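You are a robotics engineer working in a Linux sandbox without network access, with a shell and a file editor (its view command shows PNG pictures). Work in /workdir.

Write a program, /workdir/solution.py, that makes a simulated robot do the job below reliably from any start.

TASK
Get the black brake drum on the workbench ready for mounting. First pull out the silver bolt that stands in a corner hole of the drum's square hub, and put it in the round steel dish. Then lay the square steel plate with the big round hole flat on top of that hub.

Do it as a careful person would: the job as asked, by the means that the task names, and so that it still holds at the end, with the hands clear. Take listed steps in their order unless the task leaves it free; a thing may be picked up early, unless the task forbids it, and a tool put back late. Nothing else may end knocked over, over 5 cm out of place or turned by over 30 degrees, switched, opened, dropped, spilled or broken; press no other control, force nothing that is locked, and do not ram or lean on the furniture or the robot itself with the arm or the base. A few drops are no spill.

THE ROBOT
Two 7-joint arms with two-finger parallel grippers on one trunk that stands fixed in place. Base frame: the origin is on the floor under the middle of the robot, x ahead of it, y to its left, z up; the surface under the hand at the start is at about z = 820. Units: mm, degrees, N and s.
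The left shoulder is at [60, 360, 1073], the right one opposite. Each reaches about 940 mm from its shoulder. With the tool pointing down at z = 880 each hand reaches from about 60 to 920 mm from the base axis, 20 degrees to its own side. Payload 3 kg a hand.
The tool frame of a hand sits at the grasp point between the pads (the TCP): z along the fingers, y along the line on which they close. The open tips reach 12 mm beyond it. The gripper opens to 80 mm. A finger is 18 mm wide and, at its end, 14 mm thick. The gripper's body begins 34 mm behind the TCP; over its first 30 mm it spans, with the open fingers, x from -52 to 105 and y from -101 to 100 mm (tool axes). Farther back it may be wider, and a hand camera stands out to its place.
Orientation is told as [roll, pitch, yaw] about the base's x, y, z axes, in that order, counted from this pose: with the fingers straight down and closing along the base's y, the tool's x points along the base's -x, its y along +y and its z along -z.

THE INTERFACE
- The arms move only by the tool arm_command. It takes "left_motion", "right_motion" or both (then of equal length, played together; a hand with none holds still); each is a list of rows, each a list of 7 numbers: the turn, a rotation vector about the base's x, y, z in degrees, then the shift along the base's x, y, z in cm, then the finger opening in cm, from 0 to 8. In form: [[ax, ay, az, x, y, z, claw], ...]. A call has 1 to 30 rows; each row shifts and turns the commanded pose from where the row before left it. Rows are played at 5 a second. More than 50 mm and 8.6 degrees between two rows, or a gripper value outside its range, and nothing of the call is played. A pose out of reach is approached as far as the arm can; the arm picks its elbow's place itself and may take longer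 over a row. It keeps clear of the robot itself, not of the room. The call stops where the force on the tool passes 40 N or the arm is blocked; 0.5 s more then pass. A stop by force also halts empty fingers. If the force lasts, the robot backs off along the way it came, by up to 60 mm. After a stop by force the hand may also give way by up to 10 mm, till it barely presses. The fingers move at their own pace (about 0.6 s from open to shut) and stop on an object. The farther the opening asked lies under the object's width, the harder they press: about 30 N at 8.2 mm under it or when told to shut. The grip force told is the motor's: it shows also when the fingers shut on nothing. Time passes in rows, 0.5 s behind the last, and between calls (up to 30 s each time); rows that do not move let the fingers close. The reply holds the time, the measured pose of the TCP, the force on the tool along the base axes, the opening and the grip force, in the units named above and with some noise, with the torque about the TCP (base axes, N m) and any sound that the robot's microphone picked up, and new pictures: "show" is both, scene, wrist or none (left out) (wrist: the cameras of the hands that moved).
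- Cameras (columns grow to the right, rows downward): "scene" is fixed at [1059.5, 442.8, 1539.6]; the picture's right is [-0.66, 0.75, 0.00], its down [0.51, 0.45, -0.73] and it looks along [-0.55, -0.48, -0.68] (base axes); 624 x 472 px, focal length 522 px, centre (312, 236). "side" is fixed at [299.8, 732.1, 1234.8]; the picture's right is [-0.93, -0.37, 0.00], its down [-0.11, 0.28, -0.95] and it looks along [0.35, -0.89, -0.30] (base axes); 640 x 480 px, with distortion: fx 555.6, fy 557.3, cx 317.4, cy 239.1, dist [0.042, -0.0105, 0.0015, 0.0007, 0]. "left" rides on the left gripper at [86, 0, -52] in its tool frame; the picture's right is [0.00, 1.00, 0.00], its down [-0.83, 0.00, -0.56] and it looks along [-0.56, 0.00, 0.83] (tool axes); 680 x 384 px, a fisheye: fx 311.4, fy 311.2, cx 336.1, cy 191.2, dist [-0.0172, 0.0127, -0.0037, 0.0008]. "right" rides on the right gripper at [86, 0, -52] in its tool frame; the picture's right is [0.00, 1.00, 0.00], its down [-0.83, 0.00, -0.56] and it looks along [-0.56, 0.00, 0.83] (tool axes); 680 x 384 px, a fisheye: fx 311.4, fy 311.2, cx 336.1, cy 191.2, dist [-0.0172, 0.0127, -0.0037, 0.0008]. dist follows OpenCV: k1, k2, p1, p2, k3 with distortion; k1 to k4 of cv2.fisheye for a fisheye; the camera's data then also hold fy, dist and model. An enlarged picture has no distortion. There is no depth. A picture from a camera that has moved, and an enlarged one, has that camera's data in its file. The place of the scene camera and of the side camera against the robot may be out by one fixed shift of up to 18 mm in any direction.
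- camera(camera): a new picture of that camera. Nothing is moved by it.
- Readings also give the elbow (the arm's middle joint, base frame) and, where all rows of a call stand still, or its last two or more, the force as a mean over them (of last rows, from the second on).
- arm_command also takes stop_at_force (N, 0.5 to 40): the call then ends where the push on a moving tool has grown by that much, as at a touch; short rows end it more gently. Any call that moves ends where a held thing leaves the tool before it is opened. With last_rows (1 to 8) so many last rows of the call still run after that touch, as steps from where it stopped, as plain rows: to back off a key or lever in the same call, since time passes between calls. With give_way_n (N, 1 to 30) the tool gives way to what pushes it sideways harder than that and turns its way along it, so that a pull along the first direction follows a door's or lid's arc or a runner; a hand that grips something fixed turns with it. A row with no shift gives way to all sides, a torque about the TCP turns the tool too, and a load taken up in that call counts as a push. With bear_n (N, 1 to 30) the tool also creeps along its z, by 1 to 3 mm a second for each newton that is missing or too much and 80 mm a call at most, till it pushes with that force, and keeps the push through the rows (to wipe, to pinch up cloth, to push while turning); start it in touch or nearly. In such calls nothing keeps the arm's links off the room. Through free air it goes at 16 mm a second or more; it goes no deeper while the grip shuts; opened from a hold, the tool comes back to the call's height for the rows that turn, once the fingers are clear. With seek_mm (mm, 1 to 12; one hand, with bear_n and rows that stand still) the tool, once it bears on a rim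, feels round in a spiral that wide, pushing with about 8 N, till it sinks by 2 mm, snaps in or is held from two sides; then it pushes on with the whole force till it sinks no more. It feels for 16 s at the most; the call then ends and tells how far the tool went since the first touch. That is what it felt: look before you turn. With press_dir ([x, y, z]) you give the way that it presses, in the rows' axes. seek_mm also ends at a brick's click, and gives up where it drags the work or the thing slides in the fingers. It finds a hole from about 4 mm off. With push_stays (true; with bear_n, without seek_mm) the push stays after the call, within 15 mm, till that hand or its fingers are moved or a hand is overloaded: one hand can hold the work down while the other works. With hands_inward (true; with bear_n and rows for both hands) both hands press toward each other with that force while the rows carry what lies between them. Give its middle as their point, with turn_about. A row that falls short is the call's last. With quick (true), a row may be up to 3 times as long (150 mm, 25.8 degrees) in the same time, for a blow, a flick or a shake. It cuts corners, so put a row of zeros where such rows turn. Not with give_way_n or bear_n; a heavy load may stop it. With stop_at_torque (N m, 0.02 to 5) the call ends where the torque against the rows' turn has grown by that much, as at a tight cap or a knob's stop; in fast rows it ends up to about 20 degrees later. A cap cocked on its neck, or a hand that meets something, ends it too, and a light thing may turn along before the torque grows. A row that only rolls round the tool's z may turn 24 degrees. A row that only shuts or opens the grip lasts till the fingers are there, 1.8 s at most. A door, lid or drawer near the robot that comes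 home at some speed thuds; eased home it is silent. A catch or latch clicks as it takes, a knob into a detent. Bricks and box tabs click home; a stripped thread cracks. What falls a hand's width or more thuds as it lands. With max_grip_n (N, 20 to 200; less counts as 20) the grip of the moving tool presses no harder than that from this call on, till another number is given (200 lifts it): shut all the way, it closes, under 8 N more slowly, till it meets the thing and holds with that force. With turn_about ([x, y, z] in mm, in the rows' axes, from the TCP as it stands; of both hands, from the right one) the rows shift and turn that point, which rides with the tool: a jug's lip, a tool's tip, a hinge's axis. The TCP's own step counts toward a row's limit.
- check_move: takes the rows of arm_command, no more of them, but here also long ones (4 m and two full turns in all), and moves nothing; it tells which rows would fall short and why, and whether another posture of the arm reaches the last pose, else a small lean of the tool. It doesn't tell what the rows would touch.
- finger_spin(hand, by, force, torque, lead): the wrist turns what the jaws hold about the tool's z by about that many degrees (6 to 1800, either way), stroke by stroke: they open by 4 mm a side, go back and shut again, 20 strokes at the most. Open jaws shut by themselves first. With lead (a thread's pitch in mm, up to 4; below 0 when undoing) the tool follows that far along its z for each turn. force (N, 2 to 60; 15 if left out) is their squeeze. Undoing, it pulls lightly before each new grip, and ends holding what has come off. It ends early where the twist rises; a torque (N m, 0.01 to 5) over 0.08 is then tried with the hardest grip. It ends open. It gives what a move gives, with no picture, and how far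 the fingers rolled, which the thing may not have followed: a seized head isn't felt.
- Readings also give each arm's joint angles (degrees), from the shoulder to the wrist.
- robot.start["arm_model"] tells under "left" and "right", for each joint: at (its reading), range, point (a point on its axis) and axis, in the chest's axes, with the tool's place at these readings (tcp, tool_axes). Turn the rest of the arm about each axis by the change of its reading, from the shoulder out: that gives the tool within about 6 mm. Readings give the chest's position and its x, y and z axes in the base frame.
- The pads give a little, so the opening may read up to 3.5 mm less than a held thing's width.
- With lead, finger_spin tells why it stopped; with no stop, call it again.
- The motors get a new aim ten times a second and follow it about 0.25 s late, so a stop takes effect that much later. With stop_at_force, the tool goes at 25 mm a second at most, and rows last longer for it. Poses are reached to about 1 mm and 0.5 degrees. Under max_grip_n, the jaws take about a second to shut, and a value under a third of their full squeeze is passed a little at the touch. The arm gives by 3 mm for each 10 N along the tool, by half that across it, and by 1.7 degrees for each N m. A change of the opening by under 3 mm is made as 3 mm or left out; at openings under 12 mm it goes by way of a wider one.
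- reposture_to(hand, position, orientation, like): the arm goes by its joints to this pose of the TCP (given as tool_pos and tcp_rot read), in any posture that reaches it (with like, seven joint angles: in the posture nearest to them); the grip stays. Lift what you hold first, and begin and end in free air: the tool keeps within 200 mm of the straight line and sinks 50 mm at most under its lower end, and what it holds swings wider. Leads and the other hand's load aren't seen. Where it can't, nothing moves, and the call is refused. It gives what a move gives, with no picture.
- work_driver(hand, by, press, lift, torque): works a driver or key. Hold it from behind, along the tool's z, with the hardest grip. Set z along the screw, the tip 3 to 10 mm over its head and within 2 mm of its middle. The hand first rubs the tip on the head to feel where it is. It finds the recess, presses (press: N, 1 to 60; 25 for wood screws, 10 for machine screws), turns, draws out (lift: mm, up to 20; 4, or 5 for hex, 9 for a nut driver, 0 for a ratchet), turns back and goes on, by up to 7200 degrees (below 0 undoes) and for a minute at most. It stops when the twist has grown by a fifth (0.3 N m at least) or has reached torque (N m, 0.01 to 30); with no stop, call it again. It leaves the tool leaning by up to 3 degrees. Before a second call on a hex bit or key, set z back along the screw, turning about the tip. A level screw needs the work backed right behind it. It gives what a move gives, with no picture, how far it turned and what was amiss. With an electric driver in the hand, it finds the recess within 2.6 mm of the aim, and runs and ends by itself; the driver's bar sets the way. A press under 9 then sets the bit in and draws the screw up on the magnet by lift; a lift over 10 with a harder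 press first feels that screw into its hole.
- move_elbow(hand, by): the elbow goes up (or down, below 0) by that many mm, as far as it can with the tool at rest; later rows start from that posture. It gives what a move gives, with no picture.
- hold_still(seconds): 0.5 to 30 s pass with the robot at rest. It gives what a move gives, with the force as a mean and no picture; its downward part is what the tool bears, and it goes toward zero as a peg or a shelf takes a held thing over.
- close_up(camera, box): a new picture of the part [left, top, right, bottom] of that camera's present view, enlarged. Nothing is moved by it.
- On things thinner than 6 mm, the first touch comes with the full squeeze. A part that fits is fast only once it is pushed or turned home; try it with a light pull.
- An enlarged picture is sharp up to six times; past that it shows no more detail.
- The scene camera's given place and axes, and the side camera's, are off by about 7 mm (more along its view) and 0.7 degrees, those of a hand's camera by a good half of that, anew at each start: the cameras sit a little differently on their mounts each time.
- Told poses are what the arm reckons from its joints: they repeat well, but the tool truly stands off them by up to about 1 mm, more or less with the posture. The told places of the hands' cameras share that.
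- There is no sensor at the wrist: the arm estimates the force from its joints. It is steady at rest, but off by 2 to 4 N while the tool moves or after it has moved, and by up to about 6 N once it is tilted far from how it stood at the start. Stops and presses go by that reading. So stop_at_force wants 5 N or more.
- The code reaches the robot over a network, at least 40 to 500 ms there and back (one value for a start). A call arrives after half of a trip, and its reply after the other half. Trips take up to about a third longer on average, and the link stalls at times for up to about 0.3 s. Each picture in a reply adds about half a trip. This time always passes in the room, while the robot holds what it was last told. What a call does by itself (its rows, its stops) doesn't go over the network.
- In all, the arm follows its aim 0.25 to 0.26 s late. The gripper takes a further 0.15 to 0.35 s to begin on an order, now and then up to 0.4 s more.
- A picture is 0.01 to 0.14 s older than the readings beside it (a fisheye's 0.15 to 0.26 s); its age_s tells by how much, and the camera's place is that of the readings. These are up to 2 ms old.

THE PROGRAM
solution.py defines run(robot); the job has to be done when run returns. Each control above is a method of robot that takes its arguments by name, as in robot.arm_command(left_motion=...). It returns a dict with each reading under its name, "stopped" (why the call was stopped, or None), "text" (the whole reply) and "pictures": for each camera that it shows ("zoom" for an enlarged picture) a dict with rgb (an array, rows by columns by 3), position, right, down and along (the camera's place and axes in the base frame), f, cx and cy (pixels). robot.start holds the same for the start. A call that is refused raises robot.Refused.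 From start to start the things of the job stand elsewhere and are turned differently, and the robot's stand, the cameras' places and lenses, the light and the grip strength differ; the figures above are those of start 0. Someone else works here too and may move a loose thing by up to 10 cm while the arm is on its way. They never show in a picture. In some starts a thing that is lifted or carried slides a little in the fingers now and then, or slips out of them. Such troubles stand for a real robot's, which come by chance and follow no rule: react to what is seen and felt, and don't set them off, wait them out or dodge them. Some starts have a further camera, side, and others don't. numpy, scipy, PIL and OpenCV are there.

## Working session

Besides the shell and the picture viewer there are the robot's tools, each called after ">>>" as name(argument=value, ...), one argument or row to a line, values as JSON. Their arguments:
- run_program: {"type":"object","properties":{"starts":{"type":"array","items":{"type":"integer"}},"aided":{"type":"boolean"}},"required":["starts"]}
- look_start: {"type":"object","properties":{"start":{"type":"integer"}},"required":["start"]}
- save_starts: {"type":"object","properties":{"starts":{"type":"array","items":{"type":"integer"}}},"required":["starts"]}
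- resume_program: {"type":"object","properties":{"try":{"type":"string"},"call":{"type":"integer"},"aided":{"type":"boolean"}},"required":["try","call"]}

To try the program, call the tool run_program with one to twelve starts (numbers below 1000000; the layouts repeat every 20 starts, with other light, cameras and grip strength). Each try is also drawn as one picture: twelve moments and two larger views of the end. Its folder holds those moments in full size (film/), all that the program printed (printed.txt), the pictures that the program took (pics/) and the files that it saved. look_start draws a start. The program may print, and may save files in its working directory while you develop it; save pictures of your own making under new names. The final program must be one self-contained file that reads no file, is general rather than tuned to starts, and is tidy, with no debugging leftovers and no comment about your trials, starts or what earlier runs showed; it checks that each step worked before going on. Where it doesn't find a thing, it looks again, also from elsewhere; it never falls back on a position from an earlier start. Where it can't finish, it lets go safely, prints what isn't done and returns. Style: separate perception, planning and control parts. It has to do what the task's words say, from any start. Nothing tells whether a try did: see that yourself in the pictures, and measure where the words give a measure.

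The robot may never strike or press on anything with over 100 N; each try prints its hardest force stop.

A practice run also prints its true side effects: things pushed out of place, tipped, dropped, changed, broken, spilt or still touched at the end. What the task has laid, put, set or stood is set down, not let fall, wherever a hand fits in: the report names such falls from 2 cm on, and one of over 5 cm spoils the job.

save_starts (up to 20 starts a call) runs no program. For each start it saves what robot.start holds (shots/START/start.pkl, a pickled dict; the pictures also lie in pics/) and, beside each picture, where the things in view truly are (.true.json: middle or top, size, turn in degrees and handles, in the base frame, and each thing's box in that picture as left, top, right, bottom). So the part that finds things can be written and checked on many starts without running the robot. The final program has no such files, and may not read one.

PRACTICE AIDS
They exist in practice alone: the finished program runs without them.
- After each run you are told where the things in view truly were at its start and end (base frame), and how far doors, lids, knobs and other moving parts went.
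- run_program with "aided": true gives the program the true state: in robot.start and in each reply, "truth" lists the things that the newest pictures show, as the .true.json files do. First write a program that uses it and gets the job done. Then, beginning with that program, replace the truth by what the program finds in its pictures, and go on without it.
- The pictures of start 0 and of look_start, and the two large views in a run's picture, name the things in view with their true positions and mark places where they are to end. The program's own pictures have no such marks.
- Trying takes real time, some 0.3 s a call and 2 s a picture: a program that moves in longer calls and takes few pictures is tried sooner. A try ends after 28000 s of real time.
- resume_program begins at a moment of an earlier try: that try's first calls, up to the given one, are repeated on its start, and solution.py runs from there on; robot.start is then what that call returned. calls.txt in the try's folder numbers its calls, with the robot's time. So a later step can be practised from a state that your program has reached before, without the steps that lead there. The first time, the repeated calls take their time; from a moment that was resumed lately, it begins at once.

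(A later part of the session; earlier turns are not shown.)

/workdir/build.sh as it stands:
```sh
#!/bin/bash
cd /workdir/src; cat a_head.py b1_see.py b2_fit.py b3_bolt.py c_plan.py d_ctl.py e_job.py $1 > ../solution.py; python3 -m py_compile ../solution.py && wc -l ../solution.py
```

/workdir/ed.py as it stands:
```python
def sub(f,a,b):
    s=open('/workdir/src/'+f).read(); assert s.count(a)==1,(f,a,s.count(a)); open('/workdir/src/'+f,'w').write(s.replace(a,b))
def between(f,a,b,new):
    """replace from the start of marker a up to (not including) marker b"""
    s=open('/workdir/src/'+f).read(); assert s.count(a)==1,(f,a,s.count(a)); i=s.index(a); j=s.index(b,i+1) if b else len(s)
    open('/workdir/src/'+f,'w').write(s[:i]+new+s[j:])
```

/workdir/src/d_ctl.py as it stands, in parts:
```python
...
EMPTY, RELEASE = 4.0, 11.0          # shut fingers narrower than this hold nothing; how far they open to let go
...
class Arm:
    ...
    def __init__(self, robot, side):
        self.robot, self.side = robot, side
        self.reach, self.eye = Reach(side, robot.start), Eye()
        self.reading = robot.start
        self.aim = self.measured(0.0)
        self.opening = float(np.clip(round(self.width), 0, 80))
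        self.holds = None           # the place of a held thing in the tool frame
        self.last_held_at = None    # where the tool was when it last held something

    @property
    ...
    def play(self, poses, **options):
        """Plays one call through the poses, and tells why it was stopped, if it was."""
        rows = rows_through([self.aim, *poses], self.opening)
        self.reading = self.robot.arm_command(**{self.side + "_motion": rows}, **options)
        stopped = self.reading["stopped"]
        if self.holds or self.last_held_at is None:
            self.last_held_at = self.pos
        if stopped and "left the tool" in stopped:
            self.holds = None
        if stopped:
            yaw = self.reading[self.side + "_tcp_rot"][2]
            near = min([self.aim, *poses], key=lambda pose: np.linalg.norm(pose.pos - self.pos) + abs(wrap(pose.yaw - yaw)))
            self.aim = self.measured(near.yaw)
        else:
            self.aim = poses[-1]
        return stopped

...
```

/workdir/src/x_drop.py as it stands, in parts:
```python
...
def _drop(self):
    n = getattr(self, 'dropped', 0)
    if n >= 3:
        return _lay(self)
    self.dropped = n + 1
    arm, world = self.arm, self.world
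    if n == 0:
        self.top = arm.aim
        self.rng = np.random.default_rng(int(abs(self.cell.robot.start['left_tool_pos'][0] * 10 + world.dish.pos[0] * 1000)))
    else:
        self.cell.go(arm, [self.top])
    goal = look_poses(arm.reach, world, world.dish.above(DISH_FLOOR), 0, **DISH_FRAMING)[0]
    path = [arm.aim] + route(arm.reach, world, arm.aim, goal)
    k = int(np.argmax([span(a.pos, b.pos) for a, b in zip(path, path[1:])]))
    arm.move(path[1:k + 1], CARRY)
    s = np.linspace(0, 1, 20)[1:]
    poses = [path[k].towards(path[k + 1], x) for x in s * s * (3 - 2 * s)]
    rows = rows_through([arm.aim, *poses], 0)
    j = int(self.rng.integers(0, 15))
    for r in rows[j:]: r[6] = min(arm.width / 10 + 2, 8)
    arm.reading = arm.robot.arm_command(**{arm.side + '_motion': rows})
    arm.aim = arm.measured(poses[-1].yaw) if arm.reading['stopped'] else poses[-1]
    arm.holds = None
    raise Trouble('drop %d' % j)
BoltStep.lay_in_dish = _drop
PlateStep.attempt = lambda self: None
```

```bash
cd /workdir; cat src/b2_fit.py src/b3_bolt.py
```

```text
@dataclass(frozen=True)
class Match:
    """Points of an outline, and the edges that were found for them in a view: a pixel and the way across it."""
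    outline: Outline
    pixels: np.ndarray
    across: np.ndarray

    def __getitem__(self, chosen):
        return Match(self.outline[chosen], self.pixels[chosen], self.across[chosen])

    def misses(self, view, place):
        return ((view.project(place.to_base(self.outline.points)) - self.pixels) * self.across).sum(axis=1)


def trace(view, outline, place, within):
    """Looks for the edge of each point of the outline, up to `within` mm to either side of where it should be."""
    offsets = np.arange(-within - 0.4, within + 0.5, 0.2)
    lines = place.to_base(outline.points[:, None] + offsets[:, None] * outline.normals[:, None])
    pixels = view.project(lines)
    stride = np.linalg.norm(pixels[:, -1] - pixels[:, 0], axis=1) / len(offsets) + 1e-9
    slope = np.nan_to_num(ndimage.gaussian_filter1d(view.sample(lines), 1.5, axis=1, order=1, mode="nearest")) / stride[:, None]
    slope = np.where(outline.signed[:, None], slope, abs(slope))
    peaks = (slope == ndimage.maximum_filter1d(slope, 3, axis=1)) & (slope > 0.015) & (abs(offsets) <= within)
    best = np.argmax(peaks * slope * np.exp(-(offsets / within) ** 2), axis=1)
    found = np.flatnonzero(peaks.any(axis=1))
    points = lines[found, best[found]]
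    along = view.project(points + np.cross(UP, outline.normals[found]) @ place.axes.T * 0.5) - view.project(points)
    across = along[:, ::-1] * (1, -1) / np.linalg.norm(along, axis=1, keepdims=True)
    return Match(outline[found], pixels[found, best[found]], across)


def nudged(place, change):
    """The place shifted by change[:3], and turned by the rotation vector change[3:]."""
    return replace(place, pos=place.pos + change[:3],
                   axes=Rotation.from_rotvec(change[3:], degrees=True).as_matrix() @ place.axes)


def weighed(match, misses, pixel_noise=0.7, worth=12.0):
    """Residuals in which stray edges count for little, and a whole outline as much as `worth` sure points."""
    return np.sign(misses) * np.sqrt(worth * match.outline.weights * np.log1p((misses / pixel_noise) ** 2))


def refine(view, outline, guess, leeway):
    """Fits the outline to the edges in the view. leeway: how far each of the six values of a nudge may be off."""
    change = np.zeros(6)
    for within in (4.0, 3.0, 2.0, 1.4):
        match = trace(view, outline, nudged(guess, change * leeway), within)
        change = least_squares(lambda c: np.append(
            weighed(match, match.misses(view, nudged(guess, c * leeway)), within / 2), c), change, max_nfev=12).x
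    place = nudged(guess, change * leeway)
    match = match[abs(match.misses(view, place)) < 1.3]
    shown = outline.weights[np.isfinite(view.sample(place.to_base(outline.points)[None])[0])].sum()
    return replace(place, score=float(match.outline.weights.sum() / max(shown, 0.75 * outline.weights.sum()))), match


def locate(view, outline, near, within, heights=(0.0,), yaws=np.arange(0.0, 180.0, 4.0), lean=0.3):
    """The place of a part up to `within` mm from a point, at about one of the heights over it, and its match."""
    corner = np.array([within, within, 0.0])
    guess = max((search(view, outline, near + height * UP - corner, near + height * UP + corner, 1.5, yaws)[0]
                 for height in heights), key=lambda place: place.score)
    guesses = [guess, guess.turned(90)] if np.ptp(yaws) > 90 else [guess]
    leeway = np.array([10, 10, 5, lean, lean, 10])
    return max((refine(view, outline, guess, leeway) for guess in guesses), key=lambda fit: fit[0].score)


class Eye:
    """The camera on one hand. It learns how it truly sits from views, from several sides, of parts that stand still.

    Its state holds the camera's mount, and then the x, y and yaw of the part that it saw last.
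    """

    def __init__(self):
        self.state = np.zeros(9)
        self.covariance = np.diag([2.5, 2.5, 6.0, 0.3, 0.3, 0.3, 1e3, 1e3, 1e3]) ** 2
        self.trained = False

    def view(self, picture):
        return View.of(picture).remounted(self.state[:6])

    def find(self, picture, part, near, within):
        """The place of an upright part that stands at the height of `near`, or None."""
        heights = (0.0,) if self.trained else (-12.0, -6.0, 0.0, 6.0, 12.0)
        place, match = locate(self.view(picture), part.outline, near, within, heights, part.yaws)
        if place.score < SURE or abs(place.pos[2] - near[2]) > (5 if self.trained else 22):
            return None
        self.learn(View.of(picture), match, place, near[2])
        return Place(np.append(self.state[6:8], near[2]), turn("z", self.state[8]), place.score)

    def learn(self, view, match, place, z):
        """Takes in a sighting, as a further one of the last part unless that would fit badly."""
        def residuals(state, mean, root):
            part = Place(np.append(state[6:8], z), turn("z", state[8]))
            misses = match.misses(view.remounted(state[:6]), part) * np.sqrt(20 * match.outline.weights)
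            return np.append(misses, root @ (state - mean))

        start = np.array([*self.state[:6], *place.pos[:2], place.yaw])
        last = np.append(self.state[:8], place.yaw + wrap(self.state[8] - place.yaw, 180))
        priors = ((start, block_diag(self.covariance[:6, :6], 1e4 * np.eye(3))),
                  (last, self.covariance + np.diag([0] * 6 + [0.2, 0.2, 0.05])))
        anew, again = (least_squares(residuals, start, args=(mean, np.linalg.cholesky(np.linalg.inv(spread)).T))
                       for mean, spread in priors)
        fit = again if again.cost < anew.cost + 8 else anew
        self.state, self.covariance, self.trained = fit.x, np.linalg.inv(fit.jac.T @ fit.jac), True


def rough_places(view, part, z, count=3):
    """Likely places of a part anywhere on the bench, best first."""
    places = search(view, part.rough_outline, (150, -950, z), (1150, 950, z), 2.5, part.yaws[::2], 12)
    if part is DISH:
        places = [replace(place, score=place.score + glitter(view, place.above(DISH_FLOOR + 8))) for place in places]
    return sorted((place for place in places if place.score > part.rough_score), key=lambda place: -place.score)[:count]


def glitter(view, centre):
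    """How much detail, other than plain edges, there is about a point. The shiny dish has a lot, painted rings none."""
    grid = level_grid(centre - (60, 60, 0), centre + (60, 60, 0), 2.0)
    edges = edge_field(view, grid, 0.03)
    detail = ndimage.gaussian_filter(abs(edges) ** 2, 4) - abs(ndimage.gaussian_filter(edges ** 2, 4))
    return float(detail[span(grid, centre) < 50].mean())


def open_holes(view, drum):
    """Tells for each corner hole of the hub whether the view shows it empty: dark, against a lighter rim."""
    def tones(radius, centre):
        return view.sample(drum.to_base(circle(radius, HUB_TOP, centre=centre).points)[None])

    return np.array([np.percentile(tones(7.5, hole), 25) - np.median(tones(3, hole)) > 0.35 for hole in CORNER_HOLES])


@dataclass(frozen=True)
class Chart:
    """Which cells of a level grid are taken."""
    grid: np.ndarray
    taken: np.ndarray

    @property
    def step(self):
        return self.grid[1, 0, 0] - self.grid[0, 0, 0]

    @cached_property
    def distances(self):
        return ndimage.distance_transform_edt(np.pad(~self.taken, 1))[1:-1, 1:-1] * self.step

    def room(self, points):
        """The distance of points from the nearest taken cell."""
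        return look_up(self.grid, self.distances, points)


def dish_chart(view, dish):
    """What lies on the floor of the dish, told by its fine detail from the smooth sheen of the steel."""
    middle = dish.above(DISH_FLOOR + 4)
    grid = level_grid(middle - (70, 70, 0), middle + (70, 70, 0), 0.5)
    tone = view.sample(grid)
    fine = ndimage.gaussian_filter(tone, 1.0) - ndimage.gaussian_filter(tone, 3.5)
    busy = ~(ndimage.gaussian_filter(fine ** 2, 3) < 0.04 ** 2) & (span(grid, middle) < DISH_FLOOR_RADIUS - 5)
    brush = cv2.getStructuringElement(cv2.MORPH_ELLIPSE, (11, 11))
    things = cv2.morphologyEx(cv2.morphologyEx(np.uint8(busy), cv2.MORPH_CLOSE, brush), cv2.MORPH_OPEN, brush)
    return Chart(grid, (things > 0) | (span(grid, middle) > DISH_FLOOR_RADIUS))


def bench_chart(view, plate):
    """The bare bench: the smooth region round the plate, with its own place. Painted lines are passed over."""
    grid = level_grid((100, -950, plate.pos[2]), (1200, 950), 4.0)
    colours = view.sample(grid, np.log(view.picture["rgb"].astype(np.float32) + 14))
    seen = np.isfinite(colours).all(axis=2)
    colours = ndimage.median_filter(np.nan_to_num(colours), (5, 5, 1))
    tone = colours.mean(axis=2, keepdims=True)
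    slopes = ndimage.gaussian_gradient_magnitude(np.dstack([tone, 4 * (colours - tone)]), 0.8, axes=(0, 1))
    regions = ndimage.label(ndimage.binary_opening(seen & (slopes.max(axis=2) < 0.07), iterations=2))[0]
    votes = np.bincount(regions[abs(span(grid, plate.pos) - PLATE_RADIUS - 20) < 10], minlength=2)
    own = span(grid, plate.pos) < PLATE_RADIUS + 12
    return Chart(grid, (regions != 1 + np.argmax(votes[1:])) & ~own)


def sight_held_plate(view, expected):
    """The place of the plate, which is about where expected and may lean, or None."""
    place, _ = locate(view, PLATE.outline, expected.pos, 9, yaws=expected.yaw + np.arange(-14, 15, 2.0), lean=4.0)
    return place if place.score > 0.5 else None


def has_stayed(view, outline, place):
    """Whether a part is still at its place, though the view may show only a piece of its outline."""
    here, anywhere = (search(view, outline, place.pos - corner, place.pos + corner, 2.0, (place.yaw,))[0]
                      for corner in ((7, 7, 0), (110, 110, 0)))
    return here.score > 0.8 * anywhere.score


def by_label(views, drum):
    """The drum's place, turned so that its white label lies toward its -y. That tells where its fittings stand."""
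    spots = drum.to_base([[(x, y, DRUM_FACE) for x in range(-20, 21, 4)] for y in (-80, 80)])
    near, far = np.nan_to_num([view.sample(spots) for view in views]).mean(axis=2).max(axis=0)
    return drum if near > far else drum.turned(180)


@dataclass(frozen=True)
class Changes:
    """How much the look of each point of a grid has changed between earlier and later views."""
    grid: np.ndarray
    amounts: np.ndarray

    @classmethod
    def between(cls, pairs, grid):
        amounts = 0
        for before, after in pairs:
            old, new = before.sample(grid), after.sample(grid)
            seen = ndimage.binary_erosion(np.isfinite(old + new), iterations=3)
            old, new = np.nan_to_num(old), np.nan_to_num(new)
            new -= ndimage.gaussian_filter((new - old) * seen, 15)
            change = np.maximum(new - ndimage.maximum_filter(old, 2), ndimage.minimum_filter(old, 2) - new)
            amounts += np.clip(change - 0.04, 0, 0.2) * seen
        return cls(grid, ndimage.gaussian_filter(amounts, 3))

    def at(self, points):
        """From 0 where nothing has changed to 1 where something clearly has."""
        return np.minimum(look_up(self.grid, self.amounts, points) / 0.4, 1)

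    def spots(self, count=5):
        """The middles of bolt-sized changes, best first; those near the middle of the grid count for more."""
        blobs = ndimage.gaussian_filter(self.amounts, 2.5) - ndimage.gaussian_filter(self.amounts, 16)
        blobs /= 1 + (span(self.grid, self.grid.mean(axis=(0, 1))) / 400) ** 2
        for _ in range(count):
            spot = self.grid[np.unravel_index(np.argmax(blobs), blobs.shape)]
            blobs[span(self.grid, spot) < 45] = -1
            yield spot


BOLT_SURE = 0.36                    # the score from which a fit of the loose bolt is believed
PATCH, SLANT_STEP, SPIN_STEP = 144, 10.0, 7.5       # width of the patches in which a loose bolt is sought; angles


@lru_cache(maxsize=None)
def bolt_template(slant, spin):
    """The spectrum of the bolt's silhouette, seen that far from side-on and with its head in that direction."""
    steps = fft.fftfreq(PATCH, 1 / PATCH)
    spot = (steps[:, None] + 1j * steps)[..., None] * np.exp(-1j * np.radians(spin))
    along, radius = BOLT_RINGS.T
    depth = radius * np.sin(np.radians(slant)) * np.sqrt(np.maximum(1 - (spot.imag / radius) ** 2, 0))
    reach = np.minimum(radius - abs(spot.imag), depth + 0.3 - abs(spot.real - along * np.cos(np.radians(slant))))
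    solid = np.minimum(np.interp(spot.real[..., 0] / np.cos(np.radians(min(slant, 85))), along, radius, -9, -9)
                       - abs(spot.imag[..., 0]), 9)
    inside = np.clip(np.maximum(reach.max(axis=2), solid) + 0.5, 0, 1)
    slope = sum(way * ndimage.gaussian_filter(inside, 0.7, order, mode="wrap") for way, order in ((1, (1, 0)), (1j, (0, 1))))
    template = slope ** 2 / (abs(slope) + 1e-6)
    return np.conj(fft.fft2(template / np.sqrt(120 * abs(template).sum()))).astype(np.complex64)


def bolt_scorer(view, centre, spots):
    """A function that tells, for a direction of the bolt's axis, how well the view shows its middle at each spot."""
    sight = centre - view.pos
    distance = np.linalg.norm(sight)
    axes = Rotation.align_vectors([sight], [UP])[0].as_matrix()
    edges = edge_field(view, centre + level_grid((-PATCH / 2, -PATCH / 2, 0), (PATCH / 2, PATCH / 2), 1.0) @ axes.T, 0.025)
    spectrum = fft.fft2(edges ** 2)
    local = (spots - view.pos) @ axes
    cells = np.clip(np.rint(local[:, :2] / local[:, 2:] * distance + PATCH / 2).astype(int), 0, PATCH - 1) @ (PATCH, 1)

    @lru_cache(maxsize=None)
    def scores(slant, spin):
        return fft.ifft2(spectrum * bolt_template(slant, spin)).real.ravel()

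    def score(direction):
        way = direction @ axes
        slant = np.degrees(np.arcsin(min(abs(way[2]), 1)))
        return scores(SLANT_STEP * round(slant / SLANT_STEP), SPIN_STEP * round(bearing(way) / SPIN_STEP))[cells]

    return score


def fit_bolt(views, centre, floors, changes):
    """The place of the loose bolt's middle, with its z toward the head, that the views bear out best near a point.

    A place is likelier where something has changed, and where the bolt would lie or stand on a surface.
    floors: a function that tells the lowest and the highest surface at points.
    """
    poses = [(yaw, lean) for lean in range(0, 181, 10)
             for yaw in np.linspace(0, 360, int(40 * np.sin(np.radians(lean))) + 1, endpoint=False)]
    for half, step in ((34.0, 2.0), (5.0, 1.0)):
        steps = np.arange(-half, half + 0.1, step)
        spots = centre + box_points(steps, steps, steps[abs(steps) < 25])
        (low, high), news = floors(spots), 0.15 * changes.at(spots)
        scorers = [bolt_scorer(view, centre, spots) for view in views]
        places = []
        for yaw, lean in poses:
            axes, foot = turn("yz", [lean, yaw]), spots[:, 2] - bolt_drop(lean)
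            scores = sum(score(axes[:, 2]) for score in scorers) / len(views) + news
            scores -= 0.04 * np.maximum(low - foot - 2, 0) + 0.012 * np.clip(foot - high - 2, 0, 8)
            unsteady = 0.07 * (10 < lean < 60 or 110 < lean < 170)
            places.append(Place(spots[np.argmax(scores)], axes, float(scores.max() - unsteady)))
        best = max(places, key=lambda place: place.score)
        centre = best.pos
    return best
```

```bash
cd /workdir; cat src/c_plan.py
```

```text
# ======================================================================================
# Planning
# ======================================================================================

HAND_POINTS = np.vstack([
    box_points((-34, 0, 34), np.linspace(-102, 102, 11), (-34, -72, -110)),     # body
    box_points((-52,), (-22, 0, 22), (-34, -62, -90)),                          # box on its front
    box_points((64, 85, 106), (-20, 0, 20), (-34, -72)),                        # camera
])
PLATE_HULL = np.vstack([square(np.add(PLATE_HALF, 2), height, 0, 1, 14).points for height in (-1, PLATE_THICK + 1)])
CAMERA_PLACE = (86.0, 0.0, -52.0)
WRIST_BACK, WRIST_OFFSET, LINK_RADIUS = 207.0, 88.0, 65.0
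WRIST_REACH = (228.0, 706.0)        # nearest and farthest distance of the wrist from the shoulder
WINDING = {"left": (-198.0, 108.0), "right": (-108.0, 198.0)}   # yaw against the arm's own direction
HOVER, OVER_BOSS = 55.0, 22.0       # heights from which a thing is approached
THREAD_START, UNSCREW = 13.0, 60.0  # the lift at which the bolt's thread catches, and the turn allowed to free it
BOLT_OPENING, SPREAD = 34.0, 42.0


def finger_points(opening):
    half = opening / 2
    return np.vstack([box_points((-FINGER_HALF_WIDTH, 0, FINGER_HALF_WIDTH), (-half - thick, -half, half, half + thick), (z,))
                      for z, thick in FINGER_PROFILE])


def block_gap(points, block):
    """Distance of points from an upright block with rounded corners; negative inside.

    block: x and y of its middle, half length and half width of its core, the radius round that, and its height.
    """
    beyond = abs(points[:, :2] - block[:2]) - block[2:4]
    out = np.linalg.norm(np.maximum(beyond, 0), axis=1) + np.minimum(beyond.max(axis=1), 0) - block[4]
    up = points[:, 2] - block[5]
    return np.where((out > 0) & (up > 0), np.hypot(out, up), np.maximum(out, up))


BOSS = (0, 0, 0, 0, BOSS_RADIUS, BOSS_TOP)
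HUB = (0, 0, HUB_HALF[0] - 14, HUB_HALF[1] - 14, 14, HUB_TOP)
DRUM_BODY = (0, 0, 0, 0, DRUM_RADIUS, DRUM_FACE)
FITTINGS = ((78, 0, 0, 0, 9, DRUM_FITTINGS), (-70, 42, 0, 0, 8, DRUM_FACE + 8), (0, 102, 0, 16, 8, DRUM_FITTINGS))
DRUM_IN_DETAIL = (BOSS, HUB, DRUM_BODY, *FITTINGS)
DRUM_IN_BULK = (BOSS, HUB, DRUM_BODY, (0, 0, 0, 0, DRUM_RADIUS - 8, DRUM_FITTINGS))
DISH_IN_BULK = (0, 0, 0, 0, DISH_RADIUS + 2, DISH_RIM)


@dataclass
class World:
    """What is known of the things on the bench."""
    drum: Place = None
    dish: Place = None
    plate: Place = None
    bench: Chart = None

    def gap(self, points, floor=0.0, drum_shape=DRUM_IN_BULK, hollow_dish=False):
        """The least distance of the points from the drum, the dish, and a level that high over the bench."""
        gaps = [points[:, 2] - BENCH_Z - floor]
        if self.drum is not None:
            on_drum = self.drum.to_own(points)
            gaps += [block_gap(on_drum, block) for block in drum_shape]
        if self.dish is not None:
            gaps.append(self.dish_gap(points) if hollow_dish else block_gap(points - self.dish.pos, DISH_IN_BULK))
        return float(np.min(gaps))

    def floors(self, points):
        """The lowest and the highest surface on which a small thing may rest at each point; they differ at the hub."""
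        low = BENCH_Z + np.select([span(points, self.drum.pos) < DRUM_RADIUS,
                                   span(points, self.dish.pos) < DISH_FLOOR_RADIUS], [DRUM_FACE, DISH_FLOOR])
        return low, np.where(span(points, self.drum.pos) < max(HUB_HALF) + 8, BENCH_Z + HUB_TOP, low)

    def relief(self, centre):
        """A grid round a point, at the height that the middle of a loose bolt would have at each place."""
        grid = level_grid(centre - 400, centre + 400, 1.5)
        grid[..., 2] = self.floors(grid)[1] + FLANGE_RADIUS
        return grid

    def dish_gap(self, points):
        """The dish is hollow: a floor, and a wall that slopes out to the rim."""
        radius, height = span(points, self.dish.pos), points[:, 2] - BENCH_Z
        wall = np.interp(height, (DISH_FLOOR, DISH_RIM), (DISH_FLOOR_RADIUS, DISH_RADIUS - 2))
        beside = np.maximum(wall - radius, radius - DISH_RADIUS - 2)
        over = height - DISH_RIM
        from_wall = np.where((beside > 0) & (over > 0), np.hypot(beside, over), np.maximum(beside, over))
        return np.where(radius < wall, np.minimum(from_wall, height - DISH_FLOOR), from_wall)

    def clutter_risk(self, points):
        """How deep the points reach into the space that small things on the bench may take up."""
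        if self.bench is None:
            return 0.0
        doubt = np.clip(1 - self.bench.room(points) / 20, 0, 1)
        return float(np.max(doubt * np.maximum(BENCH_Z + CLUTTER_TOP - points[:, 2], 0)))


class Reach:
    """A rough model of what one arm can do. It ranks poses; the robot's own check has the last word."""

    def __init__(self, side, start):
        self.side = side
        in_chest = np.array(start["arm_model"][side]["point"][0])
        self.shoulder = np.array(start["chest position"]) + in_chest @ np.array(start["chest axes"])

    def direction(self, point):
        return bearing(np.asarray(point)[:2] - self.shoulder[:2])

    def yaws(self, point, step):
        low, high = WINDING[self.side]
        return self.direction(point) + np.arange(np.ceil(low / step), np.floor(high / step) + 1) * step

    def wrist(self, pose):
        along = pose.axes[:, 2]
        top = pose.pos - WRIST_BACK * along
        out = top - self.shoulder
        out = out - (out @ along) * along
        return top - WRIST_OFFSET * out / np.linalg.norm(out)

    def strain(self, *poses):
        """Zero for easy poses, growing near the arm's limits, and infinite past them."""
        worst = 0.0
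        for pose in poses:
            distance = np.linalg.norm(self.wrist(pose) - self.shoulder)
            winding = pose.yaw - self.direction(pose.pos)
            spare = min(distance - WRIST_REACH[0], WRIST_REACH[1] - distance)
            spare_turn = min(winding - WINDING[self.side][0], WINDING[self.side][1] - winding)
            if spare < 0 or spare_turn < -1:
                return np.inf
            sideways = abs(pose.tilt * np.sin(np.radians(winding)))
            worst = max(worst, max(0, 1 - spare / 20) + max(0, 1 - spare_turn / 20) * 0.6 + sideways / 30)
        return worst

    def crowding(self, pose, world, least=6.0, drum_shape=DRUM_IN_BULK):
        """Zero where hand and forearm are well clear of everything, and infinite nearer than `least`."""
        hand = pose.to_base(HAND_POINTS)
        wrist = self.wrist(pose)
        forearm = wrist + np.linspace(0, 0.5, 6)[:, None] * (self.shoulder + 150 * UP - wrist)
        gap = min(world.gap(hand, 0, drum_shape), world.gap(forearm) - LINK_RADIUS)
        return np.inf if gap < least else 2 * max(0, 1 - gap / 22) + max(0, 4 - gap) + world.clutter_risk(hand) / 5

    def drawn_in(self, pose):
        """The pose brought near enough to the shoulder for the tool to turn freely."""
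        return pose.shifted(-heading(self.direction(pose.pos)) * max(0.0, span(pose.pos, self.shoulder) - 620))

    def lookouts(self):
        """High poses from which the hand camera, one after another, sees all that the arm can reach."""
        for swing, tilt in itertools.product((0, -40, 40), (-10, 20)):
            yield Pose(self.shoulder + 520 * heading(swing) + 70 * UP, swing, tilt)

    def rest(self):
        """Where the hand waits, out of the way of the other arm and of the cameras."""
        out = 25.0 if self.side == "left" else -25.0
        return Pose(self.shoulder + 310 * heading(out) + 150 * UP, out)


def ranked(options):
    """The plans of (cost, plan) pairs, cheapest first, without the impossible ones."""
    return [plan for cost, plan in sorted(options, key=lambda option: option[0]) if np.isfinite(cost)]


def look_poses(reach, world, target, winding=0.0, height=110.0, angle=30.0):
    """Poses, with about the given winding, whose camera sees the target at about that angle from the tool's z."""
    options = []
    for off, tilt, back in itertools.product(range(-60, 61, 15), (0, -12, -24, 15), (-45, -20, 0, 40, 80, 130)):
        yaw = reach.direction(target) + winding + off
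        pose = Pose(target + height * UP - back * heading(yaw), yaw, tilt)
        while world.gap(pose.to_base(np.vstack([HAND_POINTS, finger_points(80)])), CLUTTER_TOP) < 35:
            pose = pose.raised(15)
        sight = target - pose.to_base(CAMERA_PLACE)
        slant = np.degrees(np.arctan2(sight @ heading(yaw), -sight[2]))
        cost = abs(off) / 30 + abs(tilt) / 30 + abs(slant + tilt - angle) / 10 + abs(slant) / 40
        hidden = world.gap(target - np.linspace(0.1, 0.7, 13)[:, None] * sight, 0, DRUM_IN_DETAIL, True) < 0
        options.append((cost + reach.strain(pose) + 4 * hidden, pose))
    return ranked(options)


def bolt_grasps(reach, world, head):
    """(cost, pose) of grasps of the bolt's head, whose top is at `head`, with room left to unscrew it.

    A lowered camera lets the bolt be laid down flatter later.
    """
    for yaw, tilt in itertools.product(reach.yaws(head, 10), (-25, -20, -10, 0, 10, 20, 30)):
        pose = Pose(head + heading(yaw) * (TIP_LENGTH - 4) * np.sin(np.radians(tilt)), yaw, tilt)
        pose = pose.at_height(head[2] - BOLT_HEAD + 1.5 - 0.03 * abs(tilt) + pose.tip_drop)
        undone = pose.raised(THREAD_START).swung(head, UNSCREW)
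        boss_gap = block_gap(world.drum.to_own(pose.to_base(finger_points(BOLT_OPENING))), BOSS).min()
        cost = reach.strain(pose, pose.raised(HOVER), undone, undone.raised(HOVER))
        if boss_gap > 4 and np.isfinite(cost):
            cost += reach.crowding(pose, world) + reach.crowding(undone, world)
            yield cost + abs(tilt + 20) / 25 + max(0, 1 - boss_gap / 12), pose


@dataclass(frozen=True)
class Grasp(Pose):
    """A pose of the tool, and the opening with which the fingers come down to it."""
    opening: float = 0.0


def bolt_between_pads(bolt, pose):
    """How pads at that pose would meet a loose bolt: a cost, the height of the touch, and its span along their line."""
    local = bolt.seen_from(pose)
    way = local.axes[:, 2]
    along, radius = BOLT_RINGS.T
    x, y, _ = (local.pos + along[:, None] * way).T
    ahead, aside = (radius * np.sqrt(max(1 - part ** 2, 0)) for part in way[:2])
    on_pads, near = abs(x) < FINGER_HALF_WIDTH - 1, abs(x) - ahead < FINGER_HALF_WIDTH + 2
    if not on_pads.any():
        return np.inf, 0.0, (0.0, 0.0)
    ring = np.argmax(on_pads * (radius - abs(x) / 20))
    cost = min(3 * abs(way[1]), 13 - 12 * abs(way[1])) + abs(x[ring]) / 8 + abs(along[ring]) / 25
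    cost += 0.5 * (radius[near].max() > radius[ring])
    return cost, bolt.above(along[ring])[2], ((y - aside)[near].min(), (y + aside)[near].max())


def straddles(pose, low, high):
    """(cost, grasp) of the ways, best first, to have the fingers round a span of their line.

    Close to a wall, one finger of the wide open hand can rake a thing in.
    """
    wide = 77 - (high - low)
    for depth, (left, right) in itertools.product((8, 5, 3), ((9, 9), (3, 9), (9, 3), (3, 3), (3, wide), (wide, 3))):
        middle = pose.to_base((0, (low - left + high + right) / 2, 0)) - depth * UP
        cost = (8 - depth) / 5 + (abs(9 - left) + abs(9 - right)) / 12
        yield cost, Grasp(middle, pose.yaw, pose.tilt, high - low + left + right)


def loose_grasps(reach, world, bolt):
    """(cost, grasp) of the ways to take a bolt that lies, leans or stands somewhere, best across its shank."""
    def has_room(grasp):
        fingers = grasp.to_base(finger_points(grasp.opening))
        sweep = grasp.to_base(box_points((-6, 6), np.linspace(-0.5, 0.5, 9) * grasp.opening, (TIP_LENGTH,)))
        swept = np.vstack([sweep + 3 * UP] + [fingers + lift * UP for lift in (3, 13, 23, 33)])
        return (world.gap(grasp.to_base(HAND_POINTS), 0, DRUM_IN_DETAIL) > 1
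                and world.gap(swept, 0, DRUM_IN_DETAIL, True) > 1.5)

    yaws = reach.yaws(bolt.pos, 10) + wrap(bearing(bolt.axes[:, 2]) - reach.direction(bolt.pos), 10)
    for yaw, tilt, ahead in itertools.product(yaws, (0, -7, -14, -21, 12, 25, 38), range(-28, 29, 4)):
        pose = Pose(bolt.pos + heading(yaw) * (ahead + 5 * np.sin(np.radians(tilt))), yaw, tilt).raised(5)
        cost, z, (low, high) = bolt_between_pads(bolt, pose)
        pose = pose.at_height(z + pose.tip_drop)
        cost += abs(tilt) / 20 + reach.strain(pose, pose.raised(HOVER))
        if np.isfinite(cost) and world.gap(pose.to_base(HAND_POINTS), 0, DRUM_IN_DETAIL) > -20:
            for more, grasp in straddles(pose, low, high):
                if has_room(grasp):
                    yield cost + more + reach.crowding(grasp, world, 1.0, DRUM_IN_DETAIL), grasp
                    break


def touch_pose(pose, point):
    """The pose, turned like `pose`, that has the lowest edge of the shut finger tips at a point."""
    return pose.shifted(point - pose.to_base((-FINGER_HALF_WIDTH * np.sign(pose.tilt), 0, TIP_LENGTH)))


def bolt_layings(reach, world, bolt, opening, chart, falls):
    """Poses that lay the held bolt into the dish, as flat as can be and on a free part of its floor.

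    bolt: its place in the tool frame. opening: that of the fingers as they let go. chart: what lies in the dish.
    falls: places to which the bolt has fallen; it is set down afresh, away from them.
    """
    floor = world.dish.above(DISH_FLOOR)
    spots = floor + box_points(np.arange(-44, 45, 4), np.arange(-44, 45, 4), (0,))
    spots = spots[span(spots, floor) < 45]
    along, radii = np.array([-22, -12, 0, 10, 18]), np.array([4, 5, 6, FLANGE_RADIUS, 9])
    options = []
    for yaw, tilt in itertools.product(reach.yaws(floor, 15), (30, 20, 10, 0, -10, -20)):
        hold = Pose(np.zeros(3), yaw, tilt)
        held = bolt.carried_by(hold)
        way = heading(bearing(held.axes[:, 2]))
        free = (chart.room(spots[:, None] + along[:, None] * way) - radii).min(axis=1)
        free = np.min([free, *(span(spots, fall) - 30 for fall in falls)], axis=0)
        lowest = min(held.pos[2] - bolt_drop(held.lean), -hold.tip_drop)
        tip = np.append(held.above(-BOLT_LENGTH / 2)[:2], lowest)
        for index in np.argsort(-free)[:12]:
            pose = hold.shifted(spots[index] - way * BOLT_LENGTH / 2 - tip)
            if world.dish_gap(pose.raised(3).to_base(finger_points(opening))).min() > 2:
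                cost = reach.strain(pose, pose.raised(HOVER)) + reach.crowding(pose, world)
                options.append((cost + abs(80 - held.lean) / 25 + max(0, 9 - free[index]) / 2, pose))
    return ranked(options)


def bench_layings(reach, world):
    """Poses low over the bench, well clear of the drum and the dish, from which a small thing can be set down."""
    spots = [reach.shoulder * (1, 1, 0) + BENCH_Z * UP + distance * heading(swing)
             for distance, swing in itertools.product((450, 550), range(-40, 41, 20))]
    centre = (world.drum or world.dish).pos
    poses = [Pose(spot + CLUTTER_TOP * UP, reach.direction(spot)) for spot in spots]
    return ranked((span(pose.pos, centre) / 100 + reach.crowding(pose, world, 40), pose) for pose in poses)


def spread_depth(tilt):
    """How deep the finger tips go into the plate's hole: little, so that the boss can enter it from below."""
    return min(6.0 + abs(tilt) / 7, PLATE_THICK - 1)


def plate_grasp(plate, yaw, tilt):
    """The pose that has the finger tips in the middle of the plate's hole."""
    pose = Pose(plate.above(PLATE_THICK), yaw, tilt)
    lean = np.radians(tilt)
    pose = pose.shifted(heading(yaw) * (TIP_LENGTH - 2) * np.sin(lean))
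    return pose.raised(pose.tip_drop - spread_depth(tilt))


def pose_for_plate(held, pose, goal):
    """The pose, with the yaw and tilt of `pose`, that brings the middle of the held plate to `goal`."""
    return pose.shifted(goal - held.carried_by(pose).pos)


def plate_grasps(reach, world, plate, tilts):
    """(cost, pose) of every way in which one arm can take the plate."""
    for yaw, tilt in itertools.product(reach.yaws(plate.pos, 10), tilts):
        pose = plate_grasp(plate, yaw, tilt)
        cost = reach.strain(pose, pose.raised(HOVER))
        if np.isfinite(cost):
            cost += reach.crowding(pose, world) + abs(tilt) / 12
        if np.isfinite(cost):
            yield cost, pose


def hub_layings(reach, world, held, grasp):
    """(cost, pose) of the ways to hold the plate over the boss with its corner holes over those of the hub."""
    twist = wrap(world.drum.yaw - held.carried_by(grasp).yaw, 180)
    for extra in (-360, -180, 0, 180, 360):
        pose = pose_for_plate(held, replace(grasp, yaw=grasp.yaw + twist + extra), world.drum.above(BOSS_TOP))
        yield reach.strain(pose, pose.raised(OVER_BOSS)) + abs(twist + extra) / 150, pose


@dataclass(frozen=True)
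class Transfer:
    """One move of the plate: "mount" puts it on the hub, "lift" and "slide" bring it to a handier spot."""
    kind: str
    reach: Reach
    grasp: Pose
    laying: Pose


def mounts(reach, world):
    """(cost, transfer) of the ways in which one arm can bring the plate straight onto the hub."""
    if block_gap(world.drum.to_own(world.plate.to_base(PLATE_HULL)), DRUM_BODY).min() < 3:
        return
    for cost, grasp in plate_grasps(reach, world, world.plate, (0, -8, 8, -15, 15)):
        for more, laying in hub_layings(reach, world, world.plate.seen_from(grasp), grasp):
            yield cost + more, Transfer("mount", reach, grasp, laying)


def relay_spots(reaches, world):
    """(cost, point) of bare spots of the bench, by how well an arm can bring the plate from there onto the hub."""
    spots = world.bench.grid[::4, ::4].reshape(-1, 3)
    rooms = world.bench.room(spots)
    bare = (rooms > PLATE_RADIUS + 8) & (span(spots, world.drum.pos) > DRUM_RADIUS + 115)
    onto = [min(reach.strain(Pose(world.drum.above(BOSS_TOP + 40), reach.direction(world.drum.pos), tilt)) + abs(tilt) / 10
                for tilt in (0, -8, -15)) for reach in reaches]
    for spot, room in zip(spots[bare], rooms[bare]):
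        handy = min(cost + 2 * reach.strain(Pose(spot + 30 * UP, reach.direction(spot))) for cost, reach in zip(onto, reaches))
        nearer = min(span(spot, reach.shoulder) for reach in reaches) < 760
        if span(spot, world.plate.pos) > 50 and nearer:
            yield min(handy, 6.0) + max(0, 110 - room) / 15 + span(spot, world.plate.pos) / 300, spot


def relays(reach, world, spots):
    """(cost, transfer) of the ways in which one arm can bring the plate to one of the spots; sliding is preferred."""
    plate = world.plate
    grasps = sorted(plate_grasps(reach, world, plate, (0, -10, 10, -18, 18, 24, 30, 35)), key=lambda option: option[0])
    firm = [option for option in grasps if abs(option[1].tilt) < 20]
    least_room = min(PLATE_RADIUS + 5, world.bench.room(plate.pos[None])[0] - 4)
    found = 0
    for spot_cost, spot in spots:
        can_slide = world.bench.room(np.linspace(plate.pos, spot, 20)).min() > least_room
        for (cost, grasp), twist in itertools.product((grasps if can_slide else firm)[:6], (0, -30, 30, -60, 60)):
            laying = pose_for_plate(plate.seen_from(grasp), replace(grasp, yaw=grasp.yaw + twist), spot)
            low = [grasp.towards(laying, share) for share in ((0.33, 0.67, 1) if can_slide else (1,))]
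            cost += spot_cost + reach.strain(*low, laying.raised(HOVER)) + abs(twist) / 60 + (0 if can_slide else 2)
            if np.isfinite(cost):
                cost += max(reach.crowding(pose, world) for pose in low)
                found += np.isfinite(cost)
                yield cost, Transfer("slide" if can_slide else "lift", reach, grasp, laying)
        if found > 300:
            return


def drags(reach, world):
    """(cost, transfer) of the ways to draw the plate away from the drum with the finger tips pressed on its rim."""
    plate = world.plate
    out = bearing(plate.pos - world.drum.pos)
    spots = [(sx * x, sy * y, PLATE_THICK) for x, y in ((38, 0), (0, 40), (40, 20), (18, 44), (42, 46))
             for sx, sy in itertools.product((1, -1), repeat=2)]
    for spot, yaw, tilt in itertools.product(plate.to_base(np.unique(spots, axis=0)), reach.yaws(plate.pos, 10),
                                             (0, -12, -20, 20, 35)):
        off = wrap(bearing(spot - plate.pos) - out)
        grasp = touch_pose(Pose(spot, yaw, tilt), spot)
        laying = grasp.shifted(heading(out + off / 2) * (DRUM_RADIUS + 95 - span(plate.pos, world.drum.pos)))
        cost = abs(off) / 30 + abs(tilt) / 15 + reach.strain(grasp, laying, grasp.raised(HOVER))
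        if abs(off) < 75 and np.isfinite(cost):
            yield cost + reach.crowding(grasp, world, 4.0) + reach.crowding(laying, world), Transfer("drag", reach, grasp, laying)


def transfers(reaches, world, may_relay=True):
    """The ways to move the plate next, best first."""
    options = [option for reach in reaches for option in mounts(reach, world)]
    if may_relay and world.bench is not None and min((cost for cost, _ in options), default=np.inf) > 4:
        spots = sorted(relay_spots(reaches, world), key=lambda option: option[0])
        options += [(cost + 3, transfer) for reach in reaches for cost, transfer in relays(reach, world, spots)]
    if may_relay and span(world.plate.pos, world.drum.pos) < DRUM_RADIUS + 70:
        options += [(cost + 8, transfer) for reach in reaches for cost, transfer in drags(reach, world)]
    return ranked(options)


def handiest(reaches, world):
    """The arms' models in the order of how well they can move the plate."""
    return [transfer.reach for transfer in transfers(reaches, world)] + sorted(
        reaches, key=lambda reach: span(reach.shoulder, world.plate.pos))[:1]


def path_poses(waypoints):
    """Poses at short steps along the waypoints."""
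    for a, b in zip(waypoints, waypoints[1:]):
        steps = int(max(np.linalg.norm(b.pos - a.pos) / 25, abs(b.yaw - a.yaw) / 12)) + 2
        yield from (a.towards(b, share) for share in np.linspace(0, 1, steps))


def route(reach, world, start, goal, load=(), gap=20.0):
    """Waypoints from start to goal: straight if that is clear, else over the top, no higher than needed.

    Far out, the arm draws in before it turns the tool. load: points of a held thing in the tool frame.
    """
    points = np.vstack([HAND_POINTS, finger_points(40), *load])

    def lifted(waypoints):
        for z in min(start.pos[2], goal.pos[2]) + np.arange(0, 400, 10):
            high = [pose.at_height(max(z, pose.pos[2])) for pose in waypoints]
            if all(world.gap(pose.to_base(points), CLUTTER_TOP) >= gap for pose in path_poses(high)):
                break
        return [*high, goal]

    inner = reach.drawn_in(start), reach.drawn_in(goal)
    for vias in ((), inner[1:], inner[:1], inner):
        waypoints = lifted([start, *vias, goal])
        if np.isfinite(reach.strain(*list(path_poses(waypoints))[1:-1])):
            return waypoints
    return lifted([start, *inner, goal])
```

```bash
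cd /workdir; python3 - <<'E'
from ed import *
sub('d_ctl.py',"        self.last_held_at = None    # where the tool was when it last held something\n","        self.last_held_at = self.pos\n")
sub('d_ctl.py','''        self.reading = self.robot.arm_command(**{self.side + "_motion": rows}, **options)
        stopped = self.reading["stopped"]
        if self.holds or self.last_held_at is None:
''','''        was_gripping = self.opening == 0 and self.width > EMPTY
        self.reading = self.robot.arm_command(**{self.side + "_motion": rows}, **options)
        stopped = self.reading["stopped"]
        if was_gripping:
''')
sub('x_drop.py',"    arm.holds = None\n","    arm.holds = None\n    arm.last_held_at = poses[min(j + 2, len(poses) - 1)].pos\n")
E
./build.sh "x_drop.py x_dev.py"; cat lg.py; cat h.py; ls runs | tail -12
```

```text
1804 ../solution.py
import pickle,sys,glob,cv2,numpy as np
def load(run):
    L=pickle.load(open(glob.glob(f'runs/*{run}/log.pkl')[-1],'rb')); return L
def pic(r,c=None):
    p=dict(r['pictures'][c] if c else list(r['pictures'].values())[0]); p['rgb']=cv2.imdecode(p['rgb'],1); return p
def tr(r,key):
    T=r.get('truth') or []; T=T['things'] if isinstance(T,dict) else T
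    t=[t for t in T if key in t['name']]; return (t[0]['centre'],t[0]['yaw'],t[0]['tilt']) if t else None
def show(L,a,b):
    for i,(n,kw,r) in list(enumerate(L))[a:b]:
        if isinstance(r,str): print(i,n,r[:150]); continue
        if n=='camera': print(i,'CAM',kw['camera'],*[f'{k}={tr(r,k)}'.replace('.0','').replace(' ','') for k in('silver','plate','drum') if tr(r,k)]); continue
        if n=='check_move': print(i,'check','SHORT' if 'would fall short' in r['text'] else 'ok'); continue
        s=[k[:-7] for k in kw if k.endswith('_motion')]
        if not s: print(i,n); continue
        s=s[0]; print(i,'%.0fs'%r['time'],s[0],len(kw[s+'_motion']),'F%s'%kw.get('stop_at_force',''),np.round(r[s+'_tool_pos'],1).tolist(),np.round(r[s+'_tcp_rot']).astype(int).tolist(),'f',np.round(r[s+'_wrist_force']).astype(int).tolist(),'w',r[s+'_width'],(r['stopped'] or '')[:110])
if __name__=='__main__':
    L=load(sys.argv[1]); a,b=(int(x) for x in sys.argv[2:4]); show(L,a,b)
    if len(sys.argv)>4:
        from mont import mont
        I=[i for i in range(a,min(b,len(L))) if L[i][0]=='camera'][-int(sys.argv[4]):]
        mont([pic(L[i][2])['rgb'][...,::-1] for i in I],2 if len(I)<5 else 3,'v/m.png',0.8,I)
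exec(''.join(open('/workdir/src/'+f).read() for f in ('a_head.py','b1_see.py','b2_fit.py','b3_bolt.py','c_plan.py')))
from lg import *
from mont import mont
import time,re,os
def draw(v,b,c,half=45,k=2.0):
    sight=c-v.pos; axes=Rotation.align_vectors([sight],[UP])[0].as_matrix()
    g=c+level_grid((-half,-half,0),(half,half),1/k)@axes.T
    im=np.nan_to_num(v.sample(g,v.picture['rgb'].astype(np.float32))).astype(np.uint8)[...,::-1].copy()
    for s,r in BOLT_RINGS[[0,11,15]]:
        P=(b.to_base(circle(r,s).points)-v.pos)@axes; P=(P[:,:2]/P[:,2:]*np.linalg.norm(sight)+half)*k
        for p in P: cv2.circle(im,(int(p[1]),int(p[0])),1,(0,0,255),-1)
    return im
def last_truth(L,i,key):
    for k in range(i,-1,-1):
        if not isinstance(L[k][2],str):
            t=tr(L[k][2],key)
            if t: return t
def world_at(L,i):
    d,s=last_truth(L,i,'drum'),last_truth(L,i,'dish')
    return World(Place(np.array([*d[0][:2],820.]),turn('z',d[1])),Place(np.array([*s[0][:2],820.])))
def inspections(pattern):
    for run in sorted(glob.glob('runs/'+pattern)):
        txt=open(run+'/printed.txt').read()
        if 'spot' not in txt: continue
        L=load(run[5:])
        C=[k for k,(n,kw,r) in enumerate(L) if n=='camera' and kw['camera'] in SIDES]
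        for m in re.finditer(r'\[(\d+) \d+s\] spot \[(.*?)\]',txt):
            i=int(m[1]); spot=np.array(m[2].split(),float)
            K=[k for k in C if k<=i][-4:]; side=L[K[0]][1]['camera']
            V=[View.of(pic(L[k][2])).remounted(L[k][2]['mounts'][side]) for k in K]
            yield run[5:].replace('start',''),i,L,side,V,spot,last_truth(L,i,'silver'),world_at(L,i)
def resurveys(pattern):
    for run in sorted(glob.glob('runs/'+pattern)):
        if 'spot' not in open(run+'/printed.txt').read(): continue
        L=load(run[5:])
        C=[k for k,(n,kw,r) in enumerate(L) if n=='camera' and kw['camera'] in SIDES]
        S=[k for k,(n,kw,r) in enumerate(L) if n=='camera' and kw['camera']=='scene']
        def V(k):
            c=L[k][1]['camera']; v=View.of(pic(L[k][2])); return v if c=='scene' else v.remounted(L[k][2]['mounts'][c])
        first=[k for k in S if k<C[0]][-1]; sv=C[2:6]
        for s in S:
            K=[k for k in C if k<s][-4:]
            if s<=sv[-1] or len(K)<4 or np.linalg.norm(V(K[0]).pos-V(sv[3]).pos)>6: continue
            W=world_at(L,s); b0=np.array(last_truth(L,sv[0],'silver')[0],float)
            standing=b0+21*UP+box_points((-11,11),(-11,11),(2,-18))
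            pairs=[(V(a).without(standing),V(b)) for a,b in zip(sv[::-1],K)]+[(V(first),V(s))]
            nxt=[k for k in C if k>s][:4]
            yield run[5:].replace('start',''),s,L,pairs,W,np.array(last_truth(L,nxt[-1] if nxt else s,'silver')[0],float),[V(k) for k in nxt]
018_start9
019_start10
019_start12
019_start14
019_start16
019_start2
019_start20
019_start6
019_start7
020_start13
020_start17
020_start32
```

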